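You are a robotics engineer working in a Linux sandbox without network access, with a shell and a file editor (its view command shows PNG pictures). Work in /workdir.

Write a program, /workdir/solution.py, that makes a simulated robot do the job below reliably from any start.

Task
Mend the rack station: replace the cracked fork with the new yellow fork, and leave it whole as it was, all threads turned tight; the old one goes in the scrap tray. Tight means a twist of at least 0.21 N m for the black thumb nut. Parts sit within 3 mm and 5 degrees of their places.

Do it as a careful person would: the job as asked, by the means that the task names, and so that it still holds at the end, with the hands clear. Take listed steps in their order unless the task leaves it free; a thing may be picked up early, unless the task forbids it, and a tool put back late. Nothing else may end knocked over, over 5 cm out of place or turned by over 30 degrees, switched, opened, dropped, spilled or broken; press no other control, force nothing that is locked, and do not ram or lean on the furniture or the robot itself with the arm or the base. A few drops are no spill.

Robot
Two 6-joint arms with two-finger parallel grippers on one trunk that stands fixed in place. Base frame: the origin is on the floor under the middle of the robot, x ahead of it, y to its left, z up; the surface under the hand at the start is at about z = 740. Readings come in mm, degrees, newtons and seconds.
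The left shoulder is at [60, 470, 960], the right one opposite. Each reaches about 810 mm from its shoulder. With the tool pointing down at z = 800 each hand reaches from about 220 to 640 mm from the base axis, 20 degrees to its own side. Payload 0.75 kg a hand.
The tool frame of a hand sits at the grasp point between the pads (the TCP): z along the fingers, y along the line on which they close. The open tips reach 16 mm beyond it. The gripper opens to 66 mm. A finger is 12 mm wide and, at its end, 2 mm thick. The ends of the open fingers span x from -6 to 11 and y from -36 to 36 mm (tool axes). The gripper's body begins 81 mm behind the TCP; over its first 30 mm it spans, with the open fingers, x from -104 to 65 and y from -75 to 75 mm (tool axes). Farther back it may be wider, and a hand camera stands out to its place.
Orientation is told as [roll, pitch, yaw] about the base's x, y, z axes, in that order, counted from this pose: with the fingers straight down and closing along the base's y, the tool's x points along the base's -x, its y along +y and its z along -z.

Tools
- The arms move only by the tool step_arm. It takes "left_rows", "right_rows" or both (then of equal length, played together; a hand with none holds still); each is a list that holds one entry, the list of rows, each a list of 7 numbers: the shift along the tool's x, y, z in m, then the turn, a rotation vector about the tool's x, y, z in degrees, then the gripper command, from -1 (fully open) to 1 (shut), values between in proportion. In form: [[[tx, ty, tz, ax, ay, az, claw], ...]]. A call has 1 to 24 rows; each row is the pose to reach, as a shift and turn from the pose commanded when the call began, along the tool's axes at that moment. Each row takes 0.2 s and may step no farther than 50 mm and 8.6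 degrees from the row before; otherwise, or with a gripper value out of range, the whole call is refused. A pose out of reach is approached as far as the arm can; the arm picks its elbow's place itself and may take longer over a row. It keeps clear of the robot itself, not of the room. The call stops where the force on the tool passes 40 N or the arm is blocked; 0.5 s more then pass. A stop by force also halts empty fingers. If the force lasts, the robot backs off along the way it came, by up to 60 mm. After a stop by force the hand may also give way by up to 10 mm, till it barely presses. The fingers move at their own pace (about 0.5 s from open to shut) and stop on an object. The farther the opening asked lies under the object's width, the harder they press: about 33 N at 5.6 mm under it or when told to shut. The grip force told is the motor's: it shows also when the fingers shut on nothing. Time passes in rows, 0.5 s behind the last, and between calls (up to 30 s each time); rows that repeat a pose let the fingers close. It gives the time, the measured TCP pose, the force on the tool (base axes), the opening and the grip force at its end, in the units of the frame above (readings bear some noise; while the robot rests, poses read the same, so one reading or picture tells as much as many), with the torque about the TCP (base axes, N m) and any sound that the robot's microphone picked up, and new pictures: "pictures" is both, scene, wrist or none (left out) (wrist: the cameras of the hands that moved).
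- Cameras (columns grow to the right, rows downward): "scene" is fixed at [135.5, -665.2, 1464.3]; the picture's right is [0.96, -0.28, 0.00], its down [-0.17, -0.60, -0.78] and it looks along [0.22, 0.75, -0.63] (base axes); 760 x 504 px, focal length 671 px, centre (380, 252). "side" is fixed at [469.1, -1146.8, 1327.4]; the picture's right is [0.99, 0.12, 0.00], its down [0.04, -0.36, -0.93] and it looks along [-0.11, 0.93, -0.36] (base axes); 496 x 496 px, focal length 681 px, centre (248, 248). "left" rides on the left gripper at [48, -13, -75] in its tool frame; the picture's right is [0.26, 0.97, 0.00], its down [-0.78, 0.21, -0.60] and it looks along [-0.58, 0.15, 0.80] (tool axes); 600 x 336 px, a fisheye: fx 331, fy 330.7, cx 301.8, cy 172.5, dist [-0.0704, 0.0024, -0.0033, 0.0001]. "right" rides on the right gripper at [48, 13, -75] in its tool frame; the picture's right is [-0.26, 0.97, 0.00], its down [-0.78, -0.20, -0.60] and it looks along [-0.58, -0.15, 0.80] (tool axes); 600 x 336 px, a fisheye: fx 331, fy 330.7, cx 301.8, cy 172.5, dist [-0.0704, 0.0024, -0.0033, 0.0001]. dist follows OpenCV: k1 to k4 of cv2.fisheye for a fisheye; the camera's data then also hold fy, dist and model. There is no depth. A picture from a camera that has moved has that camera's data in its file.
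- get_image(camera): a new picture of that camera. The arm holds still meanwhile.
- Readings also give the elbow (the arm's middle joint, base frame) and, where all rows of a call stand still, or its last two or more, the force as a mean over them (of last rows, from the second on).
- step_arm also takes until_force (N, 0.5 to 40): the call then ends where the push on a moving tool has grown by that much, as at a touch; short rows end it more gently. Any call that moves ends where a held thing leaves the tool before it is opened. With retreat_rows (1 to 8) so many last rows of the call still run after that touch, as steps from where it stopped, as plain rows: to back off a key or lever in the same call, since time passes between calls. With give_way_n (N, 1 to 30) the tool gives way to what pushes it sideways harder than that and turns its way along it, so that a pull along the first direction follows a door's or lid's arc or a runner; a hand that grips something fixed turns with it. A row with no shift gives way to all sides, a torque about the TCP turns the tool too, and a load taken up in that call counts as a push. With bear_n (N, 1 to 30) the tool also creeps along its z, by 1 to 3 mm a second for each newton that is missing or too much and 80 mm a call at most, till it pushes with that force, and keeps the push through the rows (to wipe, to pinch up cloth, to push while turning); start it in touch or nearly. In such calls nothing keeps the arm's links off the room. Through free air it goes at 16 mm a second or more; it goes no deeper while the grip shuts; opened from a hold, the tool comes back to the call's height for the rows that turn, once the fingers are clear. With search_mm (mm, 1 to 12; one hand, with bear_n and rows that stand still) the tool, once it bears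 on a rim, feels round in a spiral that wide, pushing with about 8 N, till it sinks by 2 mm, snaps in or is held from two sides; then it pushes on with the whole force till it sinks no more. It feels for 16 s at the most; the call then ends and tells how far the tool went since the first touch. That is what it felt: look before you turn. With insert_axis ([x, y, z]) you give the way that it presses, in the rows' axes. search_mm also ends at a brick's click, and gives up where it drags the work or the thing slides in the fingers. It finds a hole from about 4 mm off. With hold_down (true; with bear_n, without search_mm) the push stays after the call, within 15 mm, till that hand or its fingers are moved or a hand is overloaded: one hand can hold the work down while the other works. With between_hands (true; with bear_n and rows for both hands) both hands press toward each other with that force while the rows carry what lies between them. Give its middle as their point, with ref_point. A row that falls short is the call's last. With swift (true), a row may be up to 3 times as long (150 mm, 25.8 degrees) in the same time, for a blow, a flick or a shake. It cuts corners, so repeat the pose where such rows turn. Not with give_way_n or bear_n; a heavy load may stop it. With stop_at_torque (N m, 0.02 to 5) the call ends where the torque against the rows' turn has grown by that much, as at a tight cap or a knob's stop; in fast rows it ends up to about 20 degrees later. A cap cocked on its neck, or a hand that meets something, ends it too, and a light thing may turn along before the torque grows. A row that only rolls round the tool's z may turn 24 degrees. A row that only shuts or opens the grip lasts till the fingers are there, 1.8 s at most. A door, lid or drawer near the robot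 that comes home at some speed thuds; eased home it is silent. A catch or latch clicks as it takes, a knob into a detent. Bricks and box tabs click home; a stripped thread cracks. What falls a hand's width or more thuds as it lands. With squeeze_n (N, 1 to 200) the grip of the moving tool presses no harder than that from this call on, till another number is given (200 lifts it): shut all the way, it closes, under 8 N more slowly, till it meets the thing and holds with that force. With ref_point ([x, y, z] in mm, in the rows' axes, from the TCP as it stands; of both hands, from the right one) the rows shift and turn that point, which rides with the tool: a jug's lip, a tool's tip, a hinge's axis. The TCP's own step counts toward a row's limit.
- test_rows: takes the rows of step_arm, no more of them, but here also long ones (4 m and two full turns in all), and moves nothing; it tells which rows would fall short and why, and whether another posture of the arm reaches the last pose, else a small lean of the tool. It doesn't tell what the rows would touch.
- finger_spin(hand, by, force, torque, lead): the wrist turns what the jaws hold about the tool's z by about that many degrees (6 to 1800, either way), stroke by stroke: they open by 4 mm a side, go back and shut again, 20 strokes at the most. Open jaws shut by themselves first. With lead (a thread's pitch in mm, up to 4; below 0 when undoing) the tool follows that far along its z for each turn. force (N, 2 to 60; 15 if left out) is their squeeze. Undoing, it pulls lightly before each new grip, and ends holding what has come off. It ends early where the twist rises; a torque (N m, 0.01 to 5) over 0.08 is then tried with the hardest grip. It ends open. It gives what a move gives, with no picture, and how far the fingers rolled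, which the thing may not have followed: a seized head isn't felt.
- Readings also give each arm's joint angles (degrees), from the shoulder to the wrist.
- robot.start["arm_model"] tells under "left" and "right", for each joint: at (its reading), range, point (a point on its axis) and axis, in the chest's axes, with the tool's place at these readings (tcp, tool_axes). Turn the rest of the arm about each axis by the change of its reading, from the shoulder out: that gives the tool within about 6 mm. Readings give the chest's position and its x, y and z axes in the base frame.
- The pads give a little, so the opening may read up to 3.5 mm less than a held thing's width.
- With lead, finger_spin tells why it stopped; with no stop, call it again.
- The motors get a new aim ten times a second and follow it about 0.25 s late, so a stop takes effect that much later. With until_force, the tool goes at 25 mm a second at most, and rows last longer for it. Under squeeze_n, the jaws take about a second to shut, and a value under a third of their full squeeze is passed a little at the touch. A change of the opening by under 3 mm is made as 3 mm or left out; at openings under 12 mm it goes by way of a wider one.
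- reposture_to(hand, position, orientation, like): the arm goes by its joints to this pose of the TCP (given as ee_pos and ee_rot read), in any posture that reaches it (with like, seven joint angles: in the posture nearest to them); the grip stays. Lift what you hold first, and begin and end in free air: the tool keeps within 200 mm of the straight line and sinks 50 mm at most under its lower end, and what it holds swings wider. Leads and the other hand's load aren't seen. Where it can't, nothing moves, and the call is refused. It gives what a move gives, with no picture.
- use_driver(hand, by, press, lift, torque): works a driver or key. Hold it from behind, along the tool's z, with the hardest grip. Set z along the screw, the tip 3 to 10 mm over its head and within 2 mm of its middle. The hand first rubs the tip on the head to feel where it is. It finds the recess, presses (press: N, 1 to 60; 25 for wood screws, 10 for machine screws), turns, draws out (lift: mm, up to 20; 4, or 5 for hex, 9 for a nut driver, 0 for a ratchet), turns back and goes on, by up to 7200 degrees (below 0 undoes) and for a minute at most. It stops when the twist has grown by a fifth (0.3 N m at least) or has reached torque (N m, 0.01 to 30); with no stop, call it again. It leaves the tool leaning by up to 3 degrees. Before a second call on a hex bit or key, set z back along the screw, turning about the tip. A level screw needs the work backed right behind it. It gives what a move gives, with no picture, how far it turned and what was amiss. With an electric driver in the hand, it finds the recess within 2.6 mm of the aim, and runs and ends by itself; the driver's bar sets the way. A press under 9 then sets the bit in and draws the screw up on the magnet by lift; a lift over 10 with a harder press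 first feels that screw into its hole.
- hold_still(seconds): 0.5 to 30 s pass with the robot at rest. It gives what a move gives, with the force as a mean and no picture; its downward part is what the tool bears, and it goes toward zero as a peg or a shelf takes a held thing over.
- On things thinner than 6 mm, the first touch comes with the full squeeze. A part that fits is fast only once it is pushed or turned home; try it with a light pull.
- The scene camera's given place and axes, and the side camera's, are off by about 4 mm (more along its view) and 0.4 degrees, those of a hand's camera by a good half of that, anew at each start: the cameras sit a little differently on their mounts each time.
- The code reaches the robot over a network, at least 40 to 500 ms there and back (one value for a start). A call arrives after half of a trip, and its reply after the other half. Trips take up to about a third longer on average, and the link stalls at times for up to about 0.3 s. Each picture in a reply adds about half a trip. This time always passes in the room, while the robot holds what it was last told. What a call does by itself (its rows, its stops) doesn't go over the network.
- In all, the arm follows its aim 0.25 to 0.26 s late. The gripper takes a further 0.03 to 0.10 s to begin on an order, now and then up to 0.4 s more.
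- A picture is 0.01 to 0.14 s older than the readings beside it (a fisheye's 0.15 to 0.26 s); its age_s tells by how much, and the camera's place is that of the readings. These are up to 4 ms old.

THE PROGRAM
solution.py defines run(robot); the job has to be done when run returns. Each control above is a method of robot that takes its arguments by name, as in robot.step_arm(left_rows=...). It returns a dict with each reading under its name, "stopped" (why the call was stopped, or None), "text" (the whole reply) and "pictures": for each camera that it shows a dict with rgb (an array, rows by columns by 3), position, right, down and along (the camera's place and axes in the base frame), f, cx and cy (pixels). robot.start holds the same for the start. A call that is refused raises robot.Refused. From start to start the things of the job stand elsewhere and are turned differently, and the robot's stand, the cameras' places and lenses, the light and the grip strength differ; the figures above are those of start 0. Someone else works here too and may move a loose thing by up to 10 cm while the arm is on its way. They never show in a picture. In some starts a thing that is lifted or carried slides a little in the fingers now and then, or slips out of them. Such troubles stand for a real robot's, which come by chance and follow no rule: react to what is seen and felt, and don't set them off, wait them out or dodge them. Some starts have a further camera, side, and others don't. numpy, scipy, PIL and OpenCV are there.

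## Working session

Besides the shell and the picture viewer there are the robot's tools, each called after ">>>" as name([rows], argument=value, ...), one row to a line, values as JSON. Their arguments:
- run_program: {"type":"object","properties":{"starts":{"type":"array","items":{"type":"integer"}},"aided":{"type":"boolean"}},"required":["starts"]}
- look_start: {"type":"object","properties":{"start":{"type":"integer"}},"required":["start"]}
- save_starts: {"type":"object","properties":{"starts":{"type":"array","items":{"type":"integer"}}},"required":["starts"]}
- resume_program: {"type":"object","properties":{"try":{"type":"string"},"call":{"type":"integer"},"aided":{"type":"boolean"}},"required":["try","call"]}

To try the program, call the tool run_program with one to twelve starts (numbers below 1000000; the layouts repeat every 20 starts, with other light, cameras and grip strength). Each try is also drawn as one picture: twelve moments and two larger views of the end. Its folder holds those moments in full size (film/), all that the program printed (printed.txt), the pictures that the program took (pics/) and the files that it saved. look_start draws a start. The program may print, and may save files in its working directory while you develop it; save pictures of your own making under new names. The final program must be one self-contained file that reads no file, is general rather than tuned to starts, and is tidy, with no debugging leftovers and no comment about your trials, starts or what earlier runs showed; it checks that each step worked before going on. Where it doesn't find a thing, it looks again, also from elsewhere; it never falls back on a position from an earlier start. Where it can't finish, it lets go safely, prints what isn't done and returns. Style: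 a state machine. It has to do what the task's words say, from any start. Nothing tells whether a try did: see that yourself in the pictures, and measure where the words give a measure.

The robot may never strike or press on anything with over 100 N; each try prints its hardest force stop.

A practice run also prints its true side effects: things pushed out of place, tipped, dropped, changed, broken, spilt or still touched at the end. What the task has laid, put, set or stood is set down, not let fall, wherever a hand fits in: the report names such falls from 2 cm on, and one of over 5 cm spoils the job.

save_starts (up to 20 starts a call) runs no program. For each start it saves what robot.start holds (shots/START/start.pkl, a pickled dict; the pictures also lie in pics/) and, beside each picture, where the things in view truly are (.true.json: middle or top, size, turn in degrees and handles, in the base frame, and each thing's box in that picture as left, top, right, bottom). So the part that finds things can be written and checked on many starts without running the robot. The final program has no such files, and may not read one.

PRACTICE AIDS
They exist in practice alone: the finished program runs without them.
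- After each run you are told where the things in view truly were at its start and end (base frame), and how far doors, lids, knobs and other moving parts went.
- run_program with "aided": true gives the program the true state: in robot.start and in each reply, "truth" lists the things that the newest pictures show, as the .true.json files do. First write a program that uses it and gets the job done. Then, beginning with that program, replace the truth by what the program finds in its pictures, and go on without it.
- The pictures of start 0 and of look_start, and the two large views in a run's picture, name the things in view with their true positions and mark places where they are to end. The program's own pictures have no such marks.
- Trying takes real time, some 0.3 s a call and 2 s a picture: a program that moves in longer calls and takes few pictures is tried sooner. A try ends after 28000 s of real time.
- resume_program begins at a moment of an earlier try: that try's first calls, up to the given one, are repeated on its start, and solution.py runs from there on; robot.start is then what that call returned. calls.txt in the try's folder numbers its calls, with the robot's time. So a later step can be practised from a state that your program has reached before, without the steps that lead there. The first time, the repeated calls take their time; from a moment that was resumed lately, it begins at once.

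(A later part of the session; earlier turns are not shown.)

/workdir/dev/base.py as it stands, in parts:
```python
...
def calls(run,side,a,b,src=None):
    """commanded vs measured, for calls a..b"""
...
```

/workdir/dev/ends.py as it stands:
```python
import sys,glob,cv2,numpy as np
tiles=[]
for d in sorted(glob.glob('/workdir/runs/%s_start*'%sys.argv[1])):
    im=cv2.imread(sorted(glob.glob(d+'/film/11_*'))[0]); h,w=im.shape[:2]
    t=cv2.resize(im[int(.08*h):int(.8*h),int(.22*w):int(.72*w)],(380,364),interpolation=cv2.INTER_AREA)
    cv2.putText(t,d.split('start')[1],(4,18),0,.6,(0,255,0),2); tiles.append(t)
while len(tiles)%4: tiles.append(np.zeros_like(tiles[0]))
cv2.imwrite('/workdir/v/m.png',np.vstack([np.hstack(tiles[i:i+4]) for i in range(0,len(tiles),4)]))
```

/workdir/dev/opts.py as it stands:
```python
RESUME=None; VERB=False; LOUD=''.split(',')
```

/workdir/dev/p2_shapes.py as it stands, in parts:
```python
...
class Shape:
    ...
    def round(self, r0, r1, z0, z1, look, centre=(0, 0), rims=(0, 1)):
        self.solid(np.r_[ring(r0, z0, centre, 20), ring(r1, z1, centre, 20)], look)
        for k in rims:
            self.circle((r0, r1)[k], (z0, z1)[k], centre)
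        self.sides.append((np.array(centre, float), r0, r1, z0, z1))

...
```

```bash
cd /workdir; python dev/ends.py 058; ls runs/058_start118 runs/058_start118/film | head -40; for s in 110 111 112 113 114 115 116 117 118 119; do echo "== $s"; cat runs/058_start$s/printed.txt; done
```

```text
runs/058_start118:
calls.txt
film
film.png
pics
printed.txt
solution.py

runs/058_start118/film:
00_0s.png
01_80s.png
02_115s.png
03_185s.png
04_266s.png
05_408s.png
06_564s.png
07_849s.png
08_997s.png
09_1227s.png
10_1441s.png
11_1733s.png
== 110
== 111
lower_on: the yellow fork has left the hand
== 112
approach: the right nut is not where it was
== 113
== 114
== 115
== 116
== 117
== 118
approach: the yellow fork is not where it was
approach: the yellow fork is not where it was
approach: the right nut is not where it was
== 119
unscrew: the right nut has left the hand
unscrew: the right nut has left the hand
```

View /workdir/v/m.png

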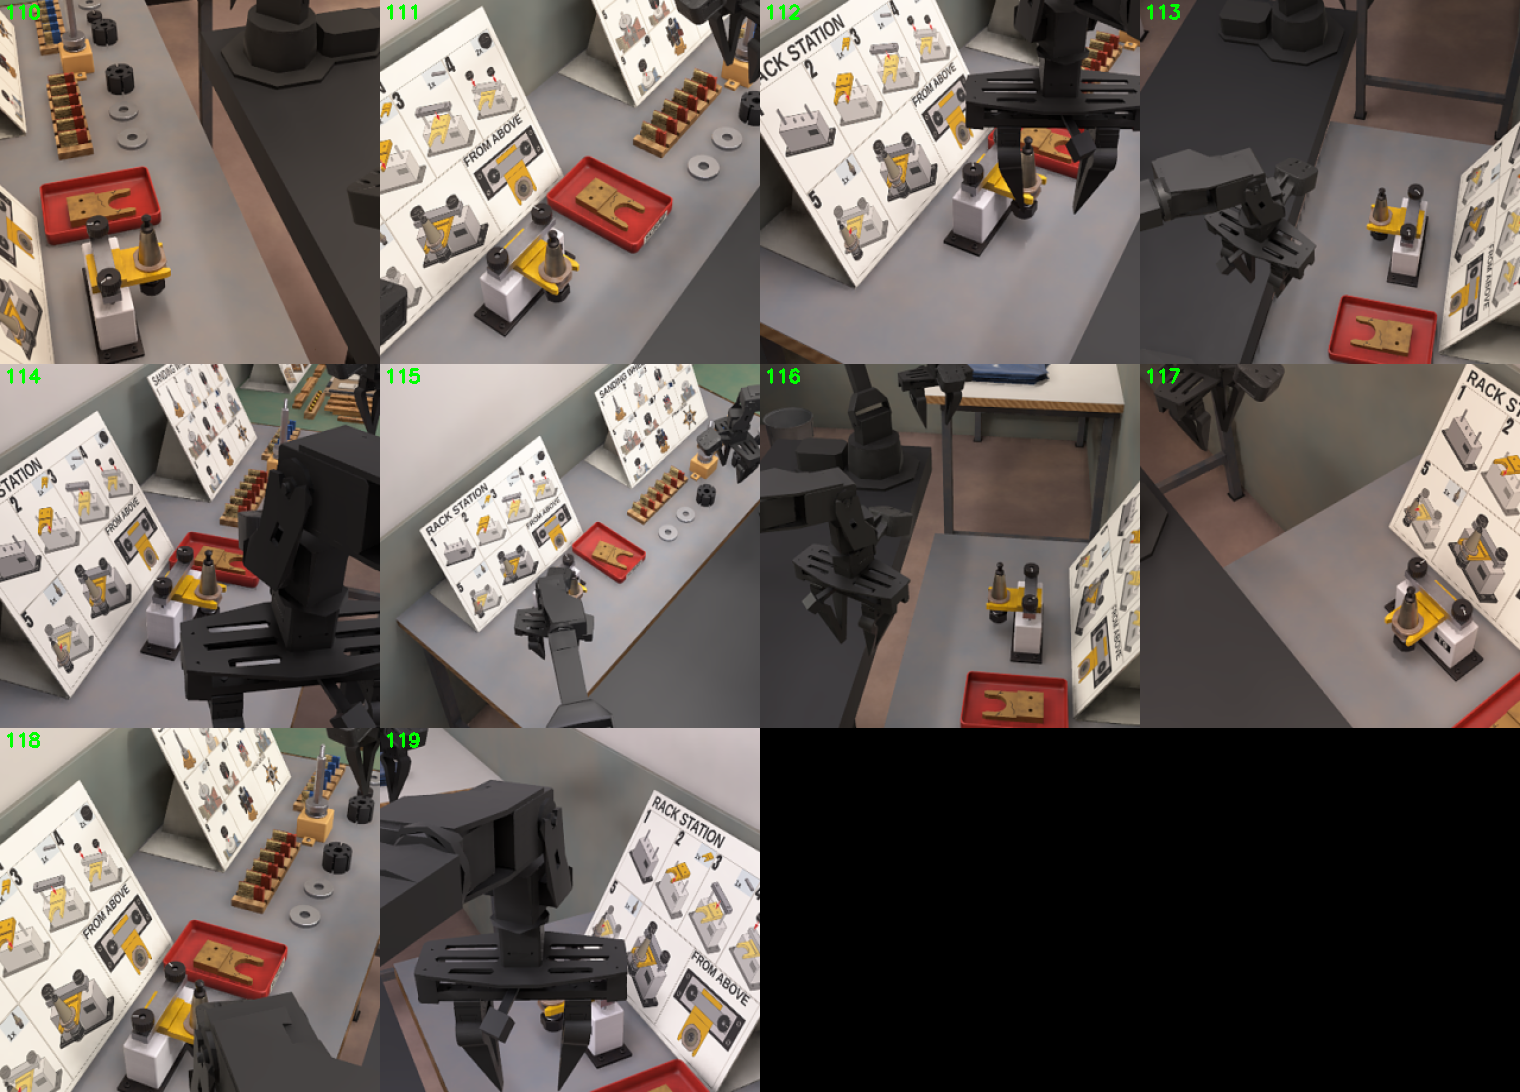

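View /workdir/runs/058_start119/film.png

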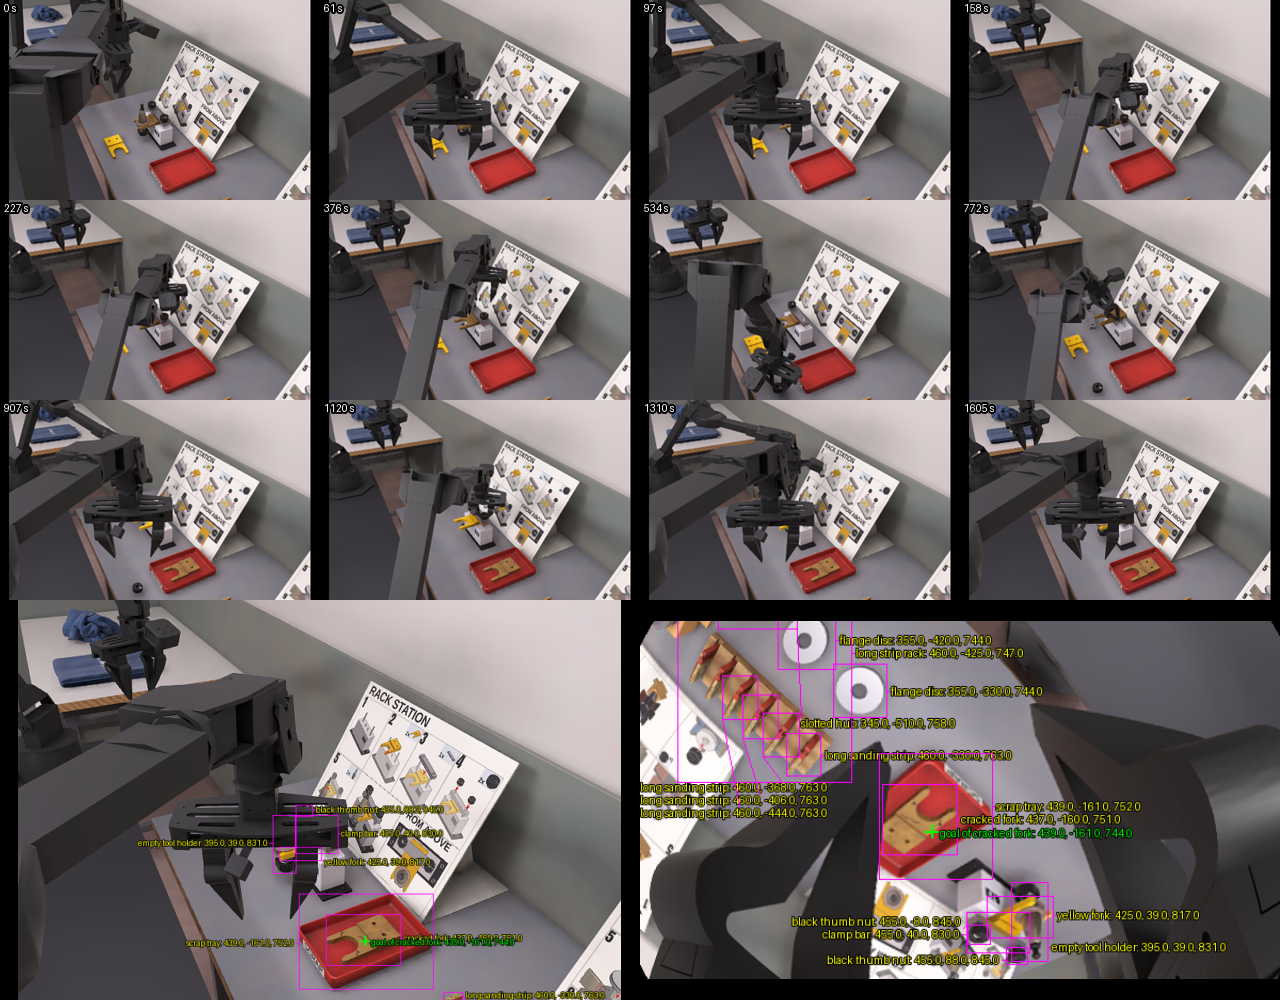

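```bash
cd /workdir && cat dev/xp.py; echo ------; cat dev/xt.py; echo ------; cat dev/rec.py; echo -----; head -20 runs/058_start119/calls.txt; tail -3 runs/058_start119/calls.txt; ls runs/058_start119/pics | wc -l; sed -n 1885,1910p solution.py
```

```text
def to_nut(J,nut):
    J.move=Planner(nut,J.kit,J.arms,J.station,J.ground).fetch(Place.TABLE)
    J.approach()
def probe(J,tag,k=0):
    to_nut(J,J.kit.nuts[k]); sweep(J,tag+' off',22,-2); sweep(J,tag+' on',30,2,top=.48); J.withdraw()
def slide(J):
    st=State.APPROACH
    while st is not State.INSPECT: st=getattr(J,st.name.lower())()
------
def _nut(J):
    p=J.move.part; y=(J.S0@p.seat)[1,3]
    t=min([t for t in REC.last['truth'] if 'thumb' in t['name']],key=lambda t:abs(t['centre'][1]-y)+abs(t['centre'][2]-846))
    b=[t for t in REC.last['truth'] if 'bar' in t['name']]
    return t['yaw'],int(t['centre'][2])-840,b[0]['tilt'] if b else -1
pos={}
def sweep(J,tag,total,step,top=.5):
    arm=J.move.arm; key=J.move.part.name; J.take_nut_anew(-np.sign(step)*100); y0=_nut(J)[0]; p0=pos.get(key,0); p=p0; out=[]
    for _ in range(int(abs(total/step)*1.6)+4):
        if arm.gap<27.5: J.take_nut_anew(wrap(arm.twist-70*np.sign(step),180)); out.append('|')
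        J.turn_nut(step); y,z,tl=_nut(J); p-=wrap(y-y0); y0=y; T=float(arm.resistance)
        out.append('%d:%d%s%s'%(p,round(100*abs(T)),'' if z==5 else '^' if z>5 else 'v','t%d'%tl if tl else ''))
        if abs(p-p0)>=abs(total) or step>0 and T>top: break
    pos[key]=p; say(tag,key,' '.join(out))
def goto(J,nut):
    J.withdraw(); J.move=Planner(nut,J.kit,J.arms,J.station,J.ground).fetch(Place.TABLE); J.approach()
def zero(J):
    """turn down to the 845.5 threshold, call that -18, back off to -50"""
    J.take_nut_anew(-150); n=0
    while _nut(J)[1]>6: J.turn_nut(60)
    while _nut(J)[1]>5 and n<60: J.turn_nut(8); n+=1
    say('zero',J.move.part.name,n,float(J.move.arm.resistance),_nut(J)); pos[J.move.part.name]=-14
    sweep(J,'back',36,-6)
------


# ---- development wrapper ----
import pickle as _pk, traceback as _tb, sys as _sys, io as _io, os as _os, glob as _glob, time as _time
np.set_printoptions(precision=1,suppress=True,linewidth=200)
_out=open('out.txt','w')
def tilt_of(a): return float(np.degrees(np.arccos(np.clip(abs(a[2, 2]), 0, 1))))
class _Rec:
    def __init__(s,r,start,n0=0): s.__dict__.update(r=r,start=start,log=[('start',{},start)],n0=n0,last=r.start,seen={})
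    @property
    def n(s): return s.n0+len(s.log)-1
    def __getattr__(s,n):
        a=getattr(s.r,n)
        if n=='Refused': return a
        def f(**k):
            res=a(**k); s.log.append((n,k,res)); s.__dict__['last']={**s.last,**res}
            if res.get('stopped') and 'torque grew' not in res['stopped'] or res.get('sound'): say('  !',str(res.get('stopped'))[:90],res.get('sound') or '')
            if 'out of reach' in res.get('text',''): say('  ! out of reach')
            return res
        return f
def say(*a): print(REC.n,*[('%.2f'%x if isinstance(x,(float,np.floating)) else x) for x in a],file=_out,flush=True)
def _nm(J,shape): return {BASE:'base',NUT:'nut',BAR:'bar',OLD_FORK:'old',NEW_FORK:'new',HOLDER:'holder',TRAY:'tray'}.get(shape,'fingers')
_TN={'old':'cracked fork','new':'yellow fork','bar':'clamp bar','nut':'black thumb nut','holder':'empty tool holder','tray':'scrap tray'}
def _truth(J,part,at):
    T=REC.last.get('truth') or []; S0=getattr(J,'S0',None)
    c=[t for t in T if t['name']==_TN[_nm(J,part.shape)]]
    if not c or S0 is None: return ''
    mid=carry(S0@inv(J.station)@at,part.shape.middle); t=min(c,key=lambda t:np.linalg.norm(t['centre']-mid))
    return 'true-belief %s yaw %.0f tilt %.0f/%.0f'%(np.round(t['centre']-mid).astype(int),wrap(t['yaw']+90-yaw_of(S0@inv(J.station)@at),180) if part.period else 0,t['tilt'],tilt_of(at))
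def _odd(J):
    r=[]
    for t in REC.last.get('truth',[]):
        c=[p for p in J.kit.all if _TN[_nm(J,p.shape)]==t['name'] and p.at is not None and p.place is not Place.LOST]
        if t['name'] in _TN.values() and not any(np.linalg.norm(carry(J.S0@inv(J.station)@p.at,p.shape.middle)-t['centre'])<5 and t['tilt']<5 for p in c):
            r.append('%s %s yaw %d tilt %d'%(t['name'],carry(inv(J.S0),t['centre']).astype(int),t['yaw'],t['tilt']))
    return r
def _patch(cls,name):
    def deco(f):
        old=getattr(cls,name); setattr(cls,name,lambda *a,**k:f(old,*a,**k))
    return deco
@_patch(Arm,'sight')
def _(old,arm,view,group,at,*a,**k):
    t0=arm.tool; r=old(arm,view,group,at,*a,**k); nm=_nm(JOB,group[0][0]); d=between(t0,arm.tool)
    if nm=='base':
        if r[1].count>20 and (r[1].score<.42 or np.abs(d).max()>2 and STATE not in('SURVEY','APPROACH')) or VERB: say('  see',arm.side[0],r[1].score,r[1].count,d)
    elif nm=='nut' and STATE in LOUD and a and a[0][2,2]>4: say('  gauge',r[1].score,r[1].count,'h',float(JOB.nut_height()),'saw',None if r[0] is None else float(r[0][2,3]-836))
    elif r[0] is None or r[1].score<.52 or np.abs(between(at,r[0])).max()>2.5 or VERB: say('  '+nm,r[1].score,r[1].count,None if r[0] is None else between(at,r[0])[[0,1,5]],d if np.abs(d).max()>1 else '')
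    return r
@_patch(Job,'watch_load')
def _(old,J,arm,view,load):
    h=J.held; old(J,arm,view,load); d=between(h,J.held); back=inv(arm.tool@arm.mount); at=inv(arm.mount)@J.held
    e=Edges(view,load.group,at,[(s,back@p) for s,p in J.things()]); sc=e.score(at)
    if VERB or sc<.45 or np.abs(d).max()>2.5: say('  held',sc,len(e.points),d,_truth(J,load,arm.tool@J.held))
@_patch(Job,'pick_out')
def _(old,J,view,camera,group,*a,**k):
    r=old(J,view,camera,group,*a,**k); (VERB or STATE!='SURVEY' or STATE in LOUD) and say('  pick',_nm(J,group[0][0]),r[1],None if r[0] is None else (r[0][:2,3],round(yaw_of(r[0])))); return r
def _rel(J):
    m=J.move; arm=m.arm
    if m.part.place is Place.HAND: return 'part',between(pose(),inv(m.target)@arm.tool@J.held)
    return 'tool',between(pose(),inv(m.part.at@m.grip)@arm.tool)[:3]
@_patch(Job,'go')
def _(old,J,arm,target,**k):
    try: old(J,arm,target,**k)
    finally:
        if (VERB or STATE in LOUD) and J.move and k.get('pace',30)<3: say('  go' if k.get('free') is False else '  fly',_rel(J)[1],'lag %.1f'%between(arm.tool,target)[2])
@_patch(Arm,'settle')
def _(old,arm,target,*a,**k):
    n=REC.n; r=old(arm,target,*a,**k)
    if VERB or REC.n-n>5: say('  settle',REC.n-n,between(arm.tool,target))
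    return r
@_patch(Arm,'roll')
def _(old,arm,angle,*a,**k):
    t=arm.twist; r=old(arm,angle,*a,**k)
    if arm.gap<35 and (VERB or STATE in LOUD): say('  roll %.0f got %.1f'%(angle,arm.twist-t),'T',float(arm.resistance),'e5 %.1f'%yaw_of(inv(arm.read)@arm.aim),'z',float((inv(JOB.station)@arm.tool)[2,3]),'gap',arm.gap)
    return r
@_patch(Job,'is_missing')
def _(old,J,part,sights,least=.5):
    fits=[locate(v,part.group,inv(c)@part.at,turned_doubt(PLACE_DOUBT,inv(c)),seen_from(c,J.things(part))) for v,c in sights]
    sc=[f.score for f in fits if f.count>=25]; r=old(J,part,sights,least)
    if sc and (max(sc)<least+.12 or STATE in LOUD): say('  shows',part.name,['%.2f/%d'%(f.score,f.count) for f in fits],'MISSING' if r else '')
    return r
def _tip(at): return round(float(np.degrees(np.arccos(np.clip(at[2,2],-1,1)))))
@_patch(Finder,'hint')
def _(old,F,sights,*a):
    t0=_time.process_time(); r=old(F,sights,*a); say('  hint',len(sights),None if r is None else (carry(inv(F.station),F.part.middle(r)).astype(int),_tip(r)),'%.0fs'%(_time.process_time()-t0)); return r
@_patch(Finder,'identify')
def _(old,F,hint,sights):
    t0=_time.process_time(); r=old(F,hint,sights); say('  ident',len(sights),float(r[0]),carry(inv(F.station),F.part.middle(r[1])).astype(int),'tip',_tip(r[1]),_truth(JOB,F.part,r[1]),'%.0fs'%(_time.process_time()-t0)); return r
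@_patch(Finder,'note')
def _(old,F,at):
    old(F,at); say('  FOUND',F.part.name,F.part.place.name)
def _objects(J): return dict([('robot',J.robot),('job',J),('kit',J.kit)]+[(a.side,a) for a in J.arms]+[(p.name,p) for p in J.kit.all])
_SKIP=('robot','chain','shape','grips','cloud','arms','kit','all','seat','width','opening','lead_','rest','period','tint','top','name','pinches','lies','lays','sames','twins')
def _snap(J,state):
    objs=_objects(J); ids={id(o):k for k,o in objs.items()}
    data={k:{a:(('MOVE',vars(v)) if isinstance(v,Move) else ('PLACE',v.name) if isinstance(v,Place) else v) for a,v in vars(o).items() if a not in _SKIP and not (a=='lead' and isinstance(o,Part))} for k,o in objs.items() if k not in('robot','kit')}
    class P(_pk.Pickler):
        def persistent_id(s,o): return ids.get(id(o)) or ('@'+o.name if isinstance(o,Place) else None)
    b=_io.BytesIO(); P(b).dump(data); SNAPS[REC.n]=(state.name,b.getvalue())
def _restore(J,blob):
    objs=_objects(J)
    class U(_pk.Unpickler):
        def persistent_load(s,k): return Place[k[1:]] if k[0]=='@' else objs[k]
    for k,d in U(_io.BytesIO(blob)).load().items():
        for a,v in d.items(): setattr(objs[k],a,Move(**v[1]) if isinstance(v,tuple) and v and isinstance(v[0],str) and v[0]=='MOVE' else Place[v[1]] if isinstance(v,tuple) and v and isinstance(v[0],str) and v[0]=='PLACE' else v)
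def _state(st):
    @_patch(Job,st.name.lower())
    def _(old,J):
        global STATE
        STATE=st.name; _snap(J,st); m=J.move; t0=_time.process_time()
        if st.name=='APPROACH':
            gi=[i for i,q in enumerate(m.part.grips) if np.allclose(q,m.grip)] if m.lay is None else 'lay %d leans %.0f %.0f'%(m.lay,tilt_of(m.start@m.grip),tilt_of(m.target@m.grip))
            say('==',m.part.name,m.arm.side,'grip',gi,'~%.0f'%tilt_of(m.grip),'%.0f'%m.arm.chain.stretch(J.station@m.part.seat@m.grip),m.part.place.name,'->',m.goal.name,(inv(J.station)@m.target)[:2,3],'t=%d'%REC.last['time_s'])
        elif st.name not in('CHOOSE','GRASP','SET_DOWN','UNSCREW','SURVEY'): say(st.name)
        try: r=old(J)
        except Exception as e: say('  SETBACK',repr(e)[:200]); raise
        finally:
            if st.name=='SEARCH' and hasattr(J,'S0'): say('  truth',_odd(J))
        if st.name=='SURVEY':
            tr={t['name']:t for t in REC.start.get('truth',[])}
            if 'clamp bar' in tr: J.S0=upright(*tr['clamp bar']['centre'][:2],740)
            cv2.imwrite('ground.png',np.clip(Relief(J.ground,J.things()).heights[0]-740,0,127).astype(np.uint8)[::-1,::-1]*2)
        if st.name in('LOWER_ON','SLIDE_IN') and _truth(J,m.part,m.part.at): say('  placed',between(m.target,m.part.at),_truth(J,m.part,m.part.at))
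        if _time.process_time()-t0>25: say('  cpu',_time.process_time()-t0)
        return r
for _s in State:
    if _s.name!='DONE': _state(_s)
SNAPS={}; STATE=''; EXP=None; FIX=lambda J:None
exec(open('/workdir/dev/opts.py').read())
def run(robot):
    global REC,JOB
    try:
        if RESUME:
            old=_pk.load(open(_glob.glob('/workdir/runs/%s*/snaps.pkl'%RESUME[0])[0],'rb')); name,blob=old['snaps'][RESUME[1]]
            SNAPS.update({k:v for k,v in old['snaps'].items() if k<RESUME[1]})
            REC=_Rec(robot,old['start'],RESUME[1]); JOB=Job(REC); _restore(JOB,blob); FIX(JOB); EXP(JOB) if EXP else JOB.run(State[name])
        else:
            REC=_Rec(robot,robot.start); JOB=Job(REC); EXP(JOB) if EXP else JOB.run()
        say('END t=%d setbacks %d'%(REC.last['time_s'],JOB.setbacks),[p.name for p,g in JOB.kit.undone()] or '')
    except Exception: say(_tb.format_exc()); print(_tb.format_exc()[-900:])
    finally:
        _pk.dump(dict(start=REC.start,snaps=SNAPS),open('snaps.pkl','wb')); _pk.dump([None]*REC.n0+REC.log,open('log.pkl','wb'))
-----
1 4.0 s step_arm
2 7.1 s step_arm
3 7.2 s get_image
4 13.3 s get_image
5 19.9 s get_image
6 21.4 s step_arm
7 21.5 s get_image
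8 23.6 s step_arm
9 25.0 s step_arm
10 26.7 s step_arm
11 26.7 s get_image
12 48.6 s step_arm
13 52.5 s step_arm
14 53.9 s step_arm
15 54.9 s step_arm
16 55.0 s get_image
17 57.7 s step_arm
18 57.8 s get_image
19 61.0 s step_arm
20 61.1 s get_image
815 1598.6 s step_arm
816 1598.6 s get_image
817 1605.0 s step_arm
330
    # States.

    def survey(self):
        kit = self.kit
        for arm in self.arms:
            self.park(arm)
        seated = [kit.old_fork, kit.bar, *kit.nuts, kit.holder]
        group = [(BASE, pose())] + [(part.shape, part.seat) for part in seated]
        for view, camera in self.far_sights():
            at, score = self.pick_out(view, camera, group, grid(280, 640, -300, 300, 5), range(-30, 31, 10))
            if score > 0.52:
                self.station = at
                break
        else:
            raise DeadEnd("the station is nowhere to be seen")
        for part in seated:
            part.place, part.at = Place.SEAT, self.station @ part.seat
        sights = self.far_sights()
        first = list(islice(sights, 3))
        for part in (kit.tray, kit.new_fork):
            self.find(part, chain(first, sights))
        self.ground = ground_heights(first, self.things(), self.station)
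        return State.CHOOSE

    def choose(self):
        kit, self.move = self.kit, None
```

```bash
cd /workdir && cat dev/ims.py dev/mont.py; ls runs/058_start119/pics | head -10; cat runs/058_start119/pics/$(ls runs/058_start119/pics | grep json | sed -n 20p); awk 'NR>=50 && NR<=260' runs/058_start119/calls.txt | tr '\n' ';' | sed 's/step_arm/S/g; s/get_image/I/g; s/ s / /g'
```

```text
import sys; exec(open('/workdir/dev/base.py').read())
L=log(sys.argv[1]); print(*[i for i in range(int(sys.argv[2]),int(sys.argv[3])+1) if L[i] and L[i][0]=='get_image'])
import sys,glob
from PIL import Image, ImageDraw
def mont(files,out,cols=3,scale=1,crop=None):
    ims=[Image.open(f).convert('RGB') if isinstance(f,str) else Image.fromarray(f) for f in files]
    if crop: ims=[i.crop(crop) for i in ims]
    if scale!=1: ims=[i.resize((int(i.width*scale),int(i.height*scale)),Image.BICUBIC) for i in ims]
    w=max(i.width for i in ims);h=max(i.height for i in ims)
    W=Image.new('RGB',(w*cols,h*((len(ims)+cols-1)//cols)))
    for k,i in enumerate(ims):
        ImageDraw.Draw(i).text((4,h-14),files[k].split('/')[-1] if isinstance(files[k],str) else str(k),fill=(0,255,0))
        W.paste(i,((k%cols)*w,(k//cols)*h))
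    W.save(out)
if __name__=='__main__':
    mont(sys.argv[3:],'/workdir/v/m.png',int(sys.argv[1]),float(sys.argv[2]))
000_left.json
000_left.png
000_right.json
000_right.png
000_scene.json
000_scene.png
000_side.json
000_side.png
004_scene.json
004_scene.png
{"position": [409.7, -42.8, 940.1], "right": [-0.5666, 0.8234, -0.0321], "down": [0.6007, 0.4393, 0.6679], "along": [0.5641, 0.3591, -0.7436], "f": 331.0, "cx": 301.8, "cy": 172.5, "fy": 330.7, "dist": [-0.0704, 0.0024, -0.0033, 0.0001], "model": "fisheye", "age_s": 0.234}50 111.4 S;51 113.0 S;52 114.4 S;53 116.0 S;54 117.6 S;55 119.0 S;56 120.4 S;57 120.5 I;58 122.9 S;59 123.0 I;60 125.7 S;61 128.3 S;62 130.5 S;63 131.7 S;64 134.1 S;65 134.2 I;66 138.4 S;67 139.8 S;68 144.0 S;69 145.4 S;70 146.6 S;71 146.7 I;72 149.2 S;73 149.3 I;74 151.1 S;75 151.1 I;76 153.9 S;77 153.9 I;78 158.0 S;79 161.6 S;80 165.2 S;81 166.4 S;82 169.8 S;83 171.0 S;84 174.9 S;85 175.0 I;86 176.5 S;87 180.1 S;88 181.3 S;89 185.3 S;90 185.4 I;91 189.3 S;92 190.4 S;93 193.8 S;94 195.0 S;95 199.0 S;96 199.1 I;97 200.5 S;98 204.0 S;99 205.2 S;100 209.1 S;101 209.2 I;102 213.1 S;103 216.7 S;104 220.3 S;105 223.9 S;106 227.5 S;107 228.7 S;108 232.1 S;109 233.2 S;110 237.2 S;111 237.3 I;112 241.2 S;113 244.8 S;114 248.4 S;115 249.5 S;116 253.1 S;117 254.5 S;118 255.9 S;119 256.9 S;120 260.9 S;121 261.0 I;122 263.0 S;123 266.3 S;124 267.7 S;125 269.1 S;126 270.3 S;127 274.3 S;128 274.4 I;129 278.3 S;130 281.9 S;131 283.1 S;132 286.5 S;133 287.9 S;134 289.3 S;135 290.4 S;136 294.4 S;137 294.5 I;138 298.4 S;139 299.6 S;140 301.5 S;141 302.3 S;142 303.7 S;143 305.7 S;144 306.9 S;145 309.1 S;146 313.2 S;147 317.4 S;148 318.8 S;149 318.8 I;150 322.3 S;151 322.4 I;152 333.3 S;153 333.4 I;154 337.7 S;155 341.8 S;156 341.8 I;157 346.3 S;158 347.8 S;159 351.7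 S;160 353.1 S;161 353.2 I;162 376.1 S;163 377.1 S;164 377.2 I;165 380.0 S;166 380.1 I;167 381.9 S;168 382.0 I;169 384.9 S;170 384.9 I;171 389.0 S;172 392.6 S;173 396.2 S;174 399.8 S;175 403.4 S;176 405.1 S;177 407.2 S;178 408.0 S;179 409.4 S;180 411.4 S;181 412.8 S;182 414.9 S;183 419.1 S;184 420.5 S;185 424.3 S;186 424.4 I;187 427.8 S;188 427.9 I;189 438.9 S;190 439.0 I;191 443.4 S;192 444.8 S;193 448.8 S;194 448.9 I;195 453.2 S;196 457.1 S;197 457.1 I;198 481.1 S;199 482.1 S;200 482.2 I;201 484.9 S;202 485.0 I;203 487.0 S;204 487.1 I;205 489.6 S;206 489.7 I;207 493.7 S;208 495.4 S;209 498.8 S;210 500.2 S;211 502.2 S;212 504.2 S;213 504.3 I;214 506.5 S;215 508.3 S;216 509.9 S;217 511.5 S;218 513.3 S;219 515.3 S;220 518.3 S;221 519.9 S;222 521.5 S;223 523.3 S;224 523.4 I;225 525.5 S;226 525.6 I;227 527.9 S;228 530.5 S;229 532.7 S;230 533.9 S;231 535.5 S;232 535.6 I;233 542.5 S;234 543.9 S;235 547.8 S;236 549.2 S;237 550.4 S;238 550.4 I;239 553.4 S;240 553.4 I;241 555.2 S;242 555.3 I;243 558.1 S;244 558.2 I;245 562.3 S;246 563.5 S;247 566.9 S;248 568.1 S;249 572.1 S;250 572.2 I;251 574.2 S;252 577.8 S;253 579.0 S;254 583.0 S;255 583.0 I;256 587.0 S;257 588.1 S;258 591.5 S;259 592.7 S;260 596.7 S;
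```

```bash
cd /workdir && P=runs/058_start119/pics; python dev/mont.py 3 0.8 $P/137_right.png $P/149_right.png $P/156_right.png $P/166_right.png $P/170_right.png $P/186_right.png $P/197_right.png $P/206_right.png $P/213_right.png
```

```text
Traceback (most recent call last):
  File "/workdir/dev/mont.py", line 14, in <module>
    mont(sys.argv[3:],'/workdir/v/m.png',int(sys.argv[1]),float(sys.argv[2]))
    ~~~~^^^^^^^^^^^^^^^^^^^^^^^^^^^^^^^^^^^^^^^^^^^^^^^^^^^^^^^^^^^^^^^^^^^^^
  File "/workdir/dev/mont.py", line 4, in mont
    ims=[Image.open(f).convert('RGB') if isinstance(f,str) else Image.fromarray(f) for f in files]
         ~~~~~~~~~~^^^
FileNotFoundError: [Errno 2] No such file or directory: 'runs/058_start119/pics/156_right.png'
```

View /workdir/v/m.png

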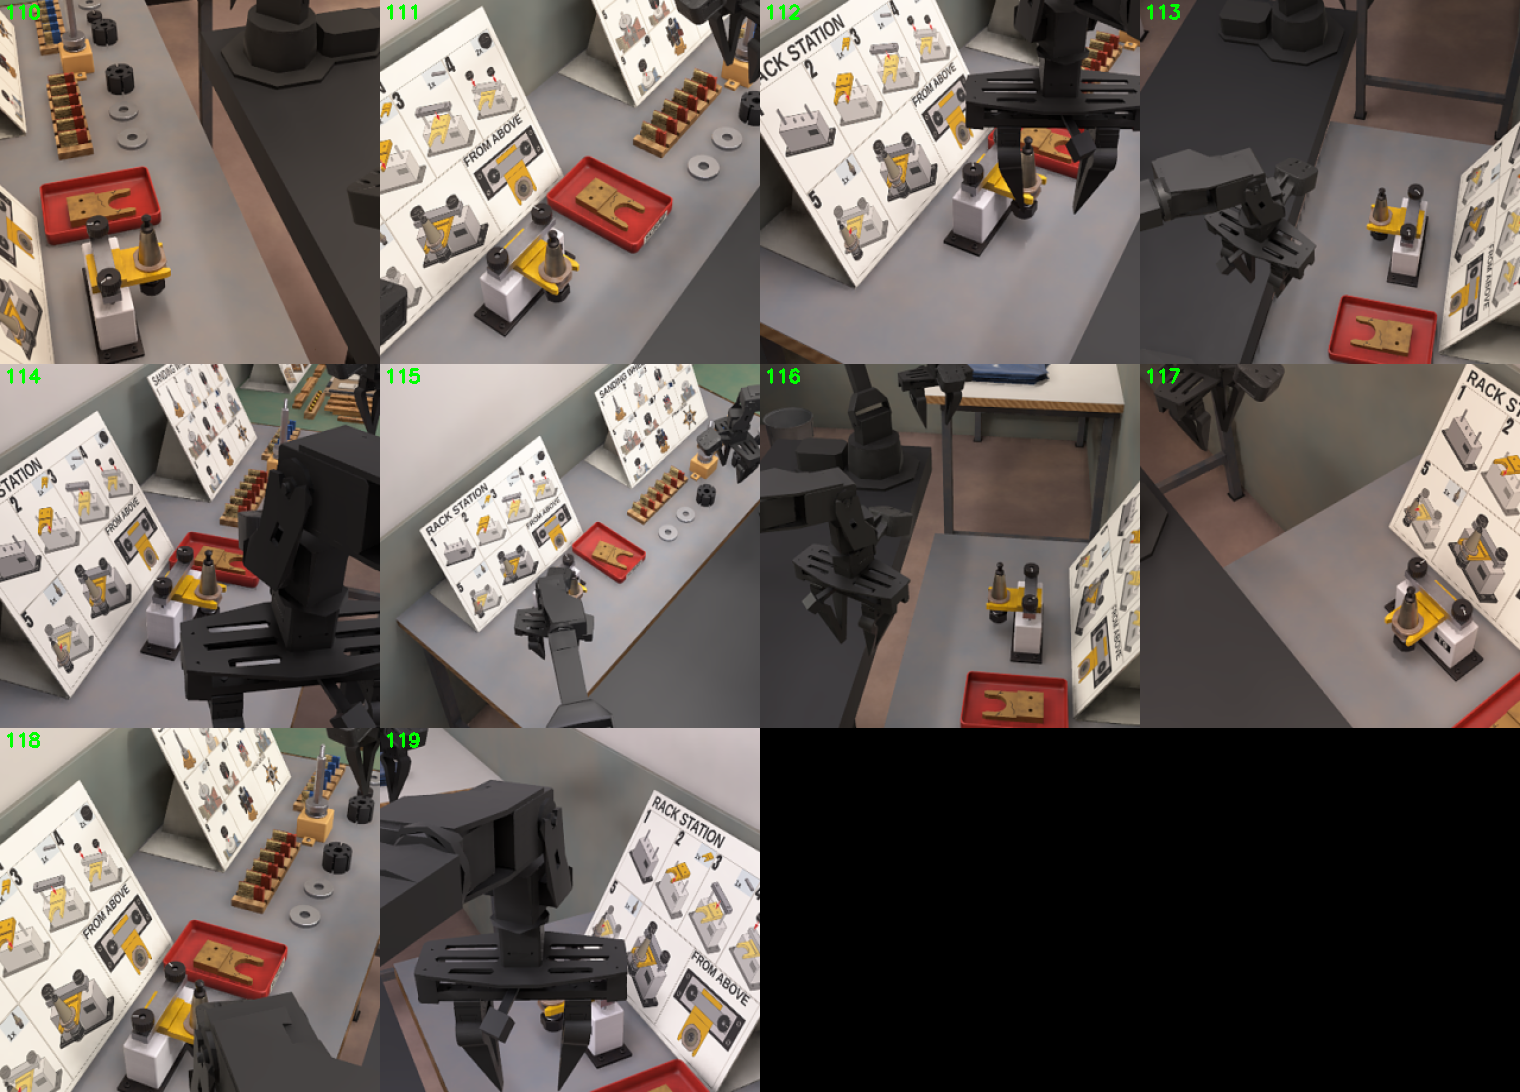

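```bash
cd /workdir && P=runs/058_start119/pics; python dev/mont.py 3 0.8 $(for n in 137 149 153 166 170 186 190 206 213; do ls $P/${n}_*.png; done)
```

```text
ls: cannot access 'runs/058_start119/pics/153_*.png': No such file or directory
ls: cannot access 'runs/058_start119/pics/166_*.png': No such file or directory
ls: cannot access 'runs/058_start119/pics/170_*.png': No such file or directory
ls: cannot access 'runs/058_start119/pics/186_*.png': No such file or directory
ls: cannot access 'runs/058_start119/pics/190_*.png': No such file or directory
ls: cannot access 'runs/058_start119/pics/206_*.png': No such file or directory
ls: cannot access 'runs/058_start119/pics/213_*.png': No such file or directory
```

View /workdir/v/m.png

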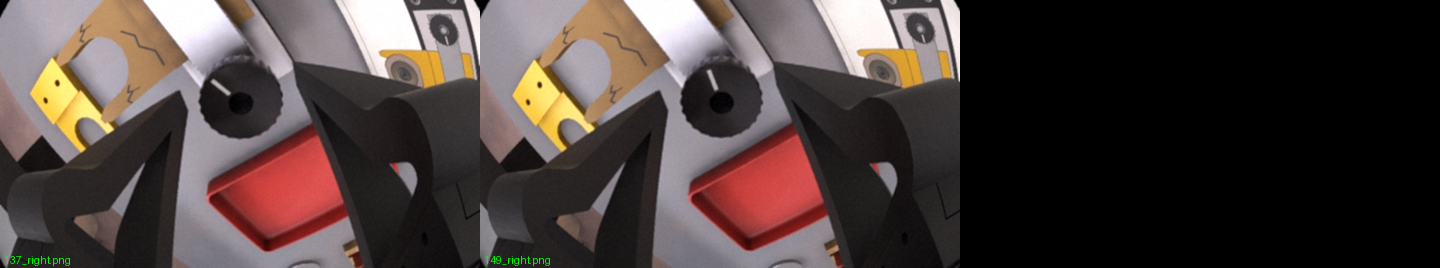

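```bash
cd /workdir && ls runs/058_start119/pics | grep png | sed 's/.png//' | tr '\n' ' '; echo; ls runs/058_start118/pics | grep png | sed 's/.png//' | tr '\n' ' '; echo; python - <<'E'
import re
for s in (111,112,118,119):
    L=[l.split() for l in open(f'/workdir/runs/058_start{s}/calls.txt')]
    t=[float(l[1]) for l in L]
    print(s,[(i+2,round(t[i+1]-t[i])) for i in range(len(t)-1) if t[i+1]-t[i]>9])
E
```

```text
000_left 000_right 000_scene 000_side 004_scene 005_left 007_scene 009_left 014_right 021_left 023_left 026_left 030_left 041_left 072_left 075_left 082_left 090_right 092_right 094_right 096_right 106_right 112_right 119_right 125_right 137_right 149_right 157_right 167_right 181_right 183_right 185_right 189_left 194_right 198_right 200_right 202_right 204_right 222_right 224_right 226_right 231_left 234_right 238_right 240_right 242_right 244_right 251_right 263_right 265_right 272_right 278_left 280_left 282_left 284_left 291_left 296_left 303_left 309_left 314_left 322_left 327_left 337_left 339_left 345_left 361_left 363_left 365_left 369_left 371_left 379_left 382_left 388_left 393_right 395_right 397_right 401_right 404_right 411_right 413_right 419_right 425_left 427_left 429_left 434_left 445_left 447_left 451_left 455_left 467_left 469_left 471_left 476_left 488_left 490_left 493_left 498_left 506_left 508_left 511_left 515_left 526_left 528_left 531_left 536_left 539_left 541_left 544_left 546_left 554_left 560_left 565_left 571_left 579_right 581_right 583_right 587_right 598_right 600_right 604_right 609_right 614_right 616_right 618_right 620_right 627_right 633_right 639_right 644_right 649_right 655_right 673_left 675_left 677_left 679_left 685_left 691_left 708_right 710_right 712_right 714_right 739_left 741_left 743_left 748_left 774_left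 776_left 784_left 791_left 797_right 799_right 801_right 803_right 819_left 821_left 823_left 825_left 839_left 852_right 854_right 856_right 858_right 869_left 871_left 876_right 
000_left 000_right 000_scene 000_side 005_scene 006_left 008_right 010_scene 012_left 014_right 018_right 020_right 023_right 025_right 037_right 071_right 074_right 081_right 086_right 088_right 090_right 093_right 103_right 111_right 119_right 126_right 133_right 142_right 148_right 158_right 160_right 167_right 173_left 175_left 177_left 179_left 187_left 196_left 203_left 208_left 219_left 229_left 234_left 240_left 242_left 249_left 262_left 264_left 266_left 270_left 272_left 288_left 290_left 297_left 302_right 304_right 306_right 311_right 313_right 321_right 323_right 329_right 334_left 340_left 343_left 345_left 348_left 350_left 354_left 360_left 362_left 364_left 368_left 370_left 374_left 376_left 378_left 383_left 385_left 388_left 390_left 395_left 400_right 402_right 404_right 410_right 432_right 434_right 437_right 441_right 450_left 452_left 454_left 458_left 472_left 474_left 478_left 482_left 492_left 494_left 496_left 498_left 509_left 511_left 515_left 520_left 524_left 526_left 528_left 530_left 538_left 546_left 553_left 559_left 574_right 576_right 581_right 583_right 585_right 596_right 602_left 611_right 613_right 615_right 617_right 627_right 629_right 632_right 637_right 640_right 642_right 644_right 646_right 653_right 662_right 669_right 674_right 679_right 684_right 689_right 695_right 708_left 710_left 711_left 713_left 722_left 728_left 737_left 756_right 758_right 760_right 762_right 781_right 783_right 785_right 788_right 817_right 819_right 828_right 833_right 837_right 839_right 841_right 843_right 856_left 858_left 860_left 862_left 878_right 880_right 882_right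 884_right 894_right 896_right 898_right 
111 [(10, 22), (305, 11), (313, 34)]
112 [(11, 21), (497, 15)]
118 [(12, 35), (302, 12), (309, 33), (320, 12), (327, 33), (532, 10), (550, 16)]
119 [(12, 22), (152, 11), (162, 23), (189, 11), (198, 24)]
```

```bash
cd /workdir && P=runs/058_start119/pics; python dev/mont.py 4 0.62 $(for n in 157 167 181 183 185 194 198 204 222 224 226 234 238 244 251 263; do ls $P/${n}_*.png; done); cp v/m.png v/a.png; P=runs/058_start118/pics; python dev/mont.py 4 0.62 $(for n in 334 340 343 345 348 350 354 360 362 364 368 370 374 376 378 383; do ls $P/${n}_*.png; done); cp v/m.png v/b.png
```

```text
(no output)
```

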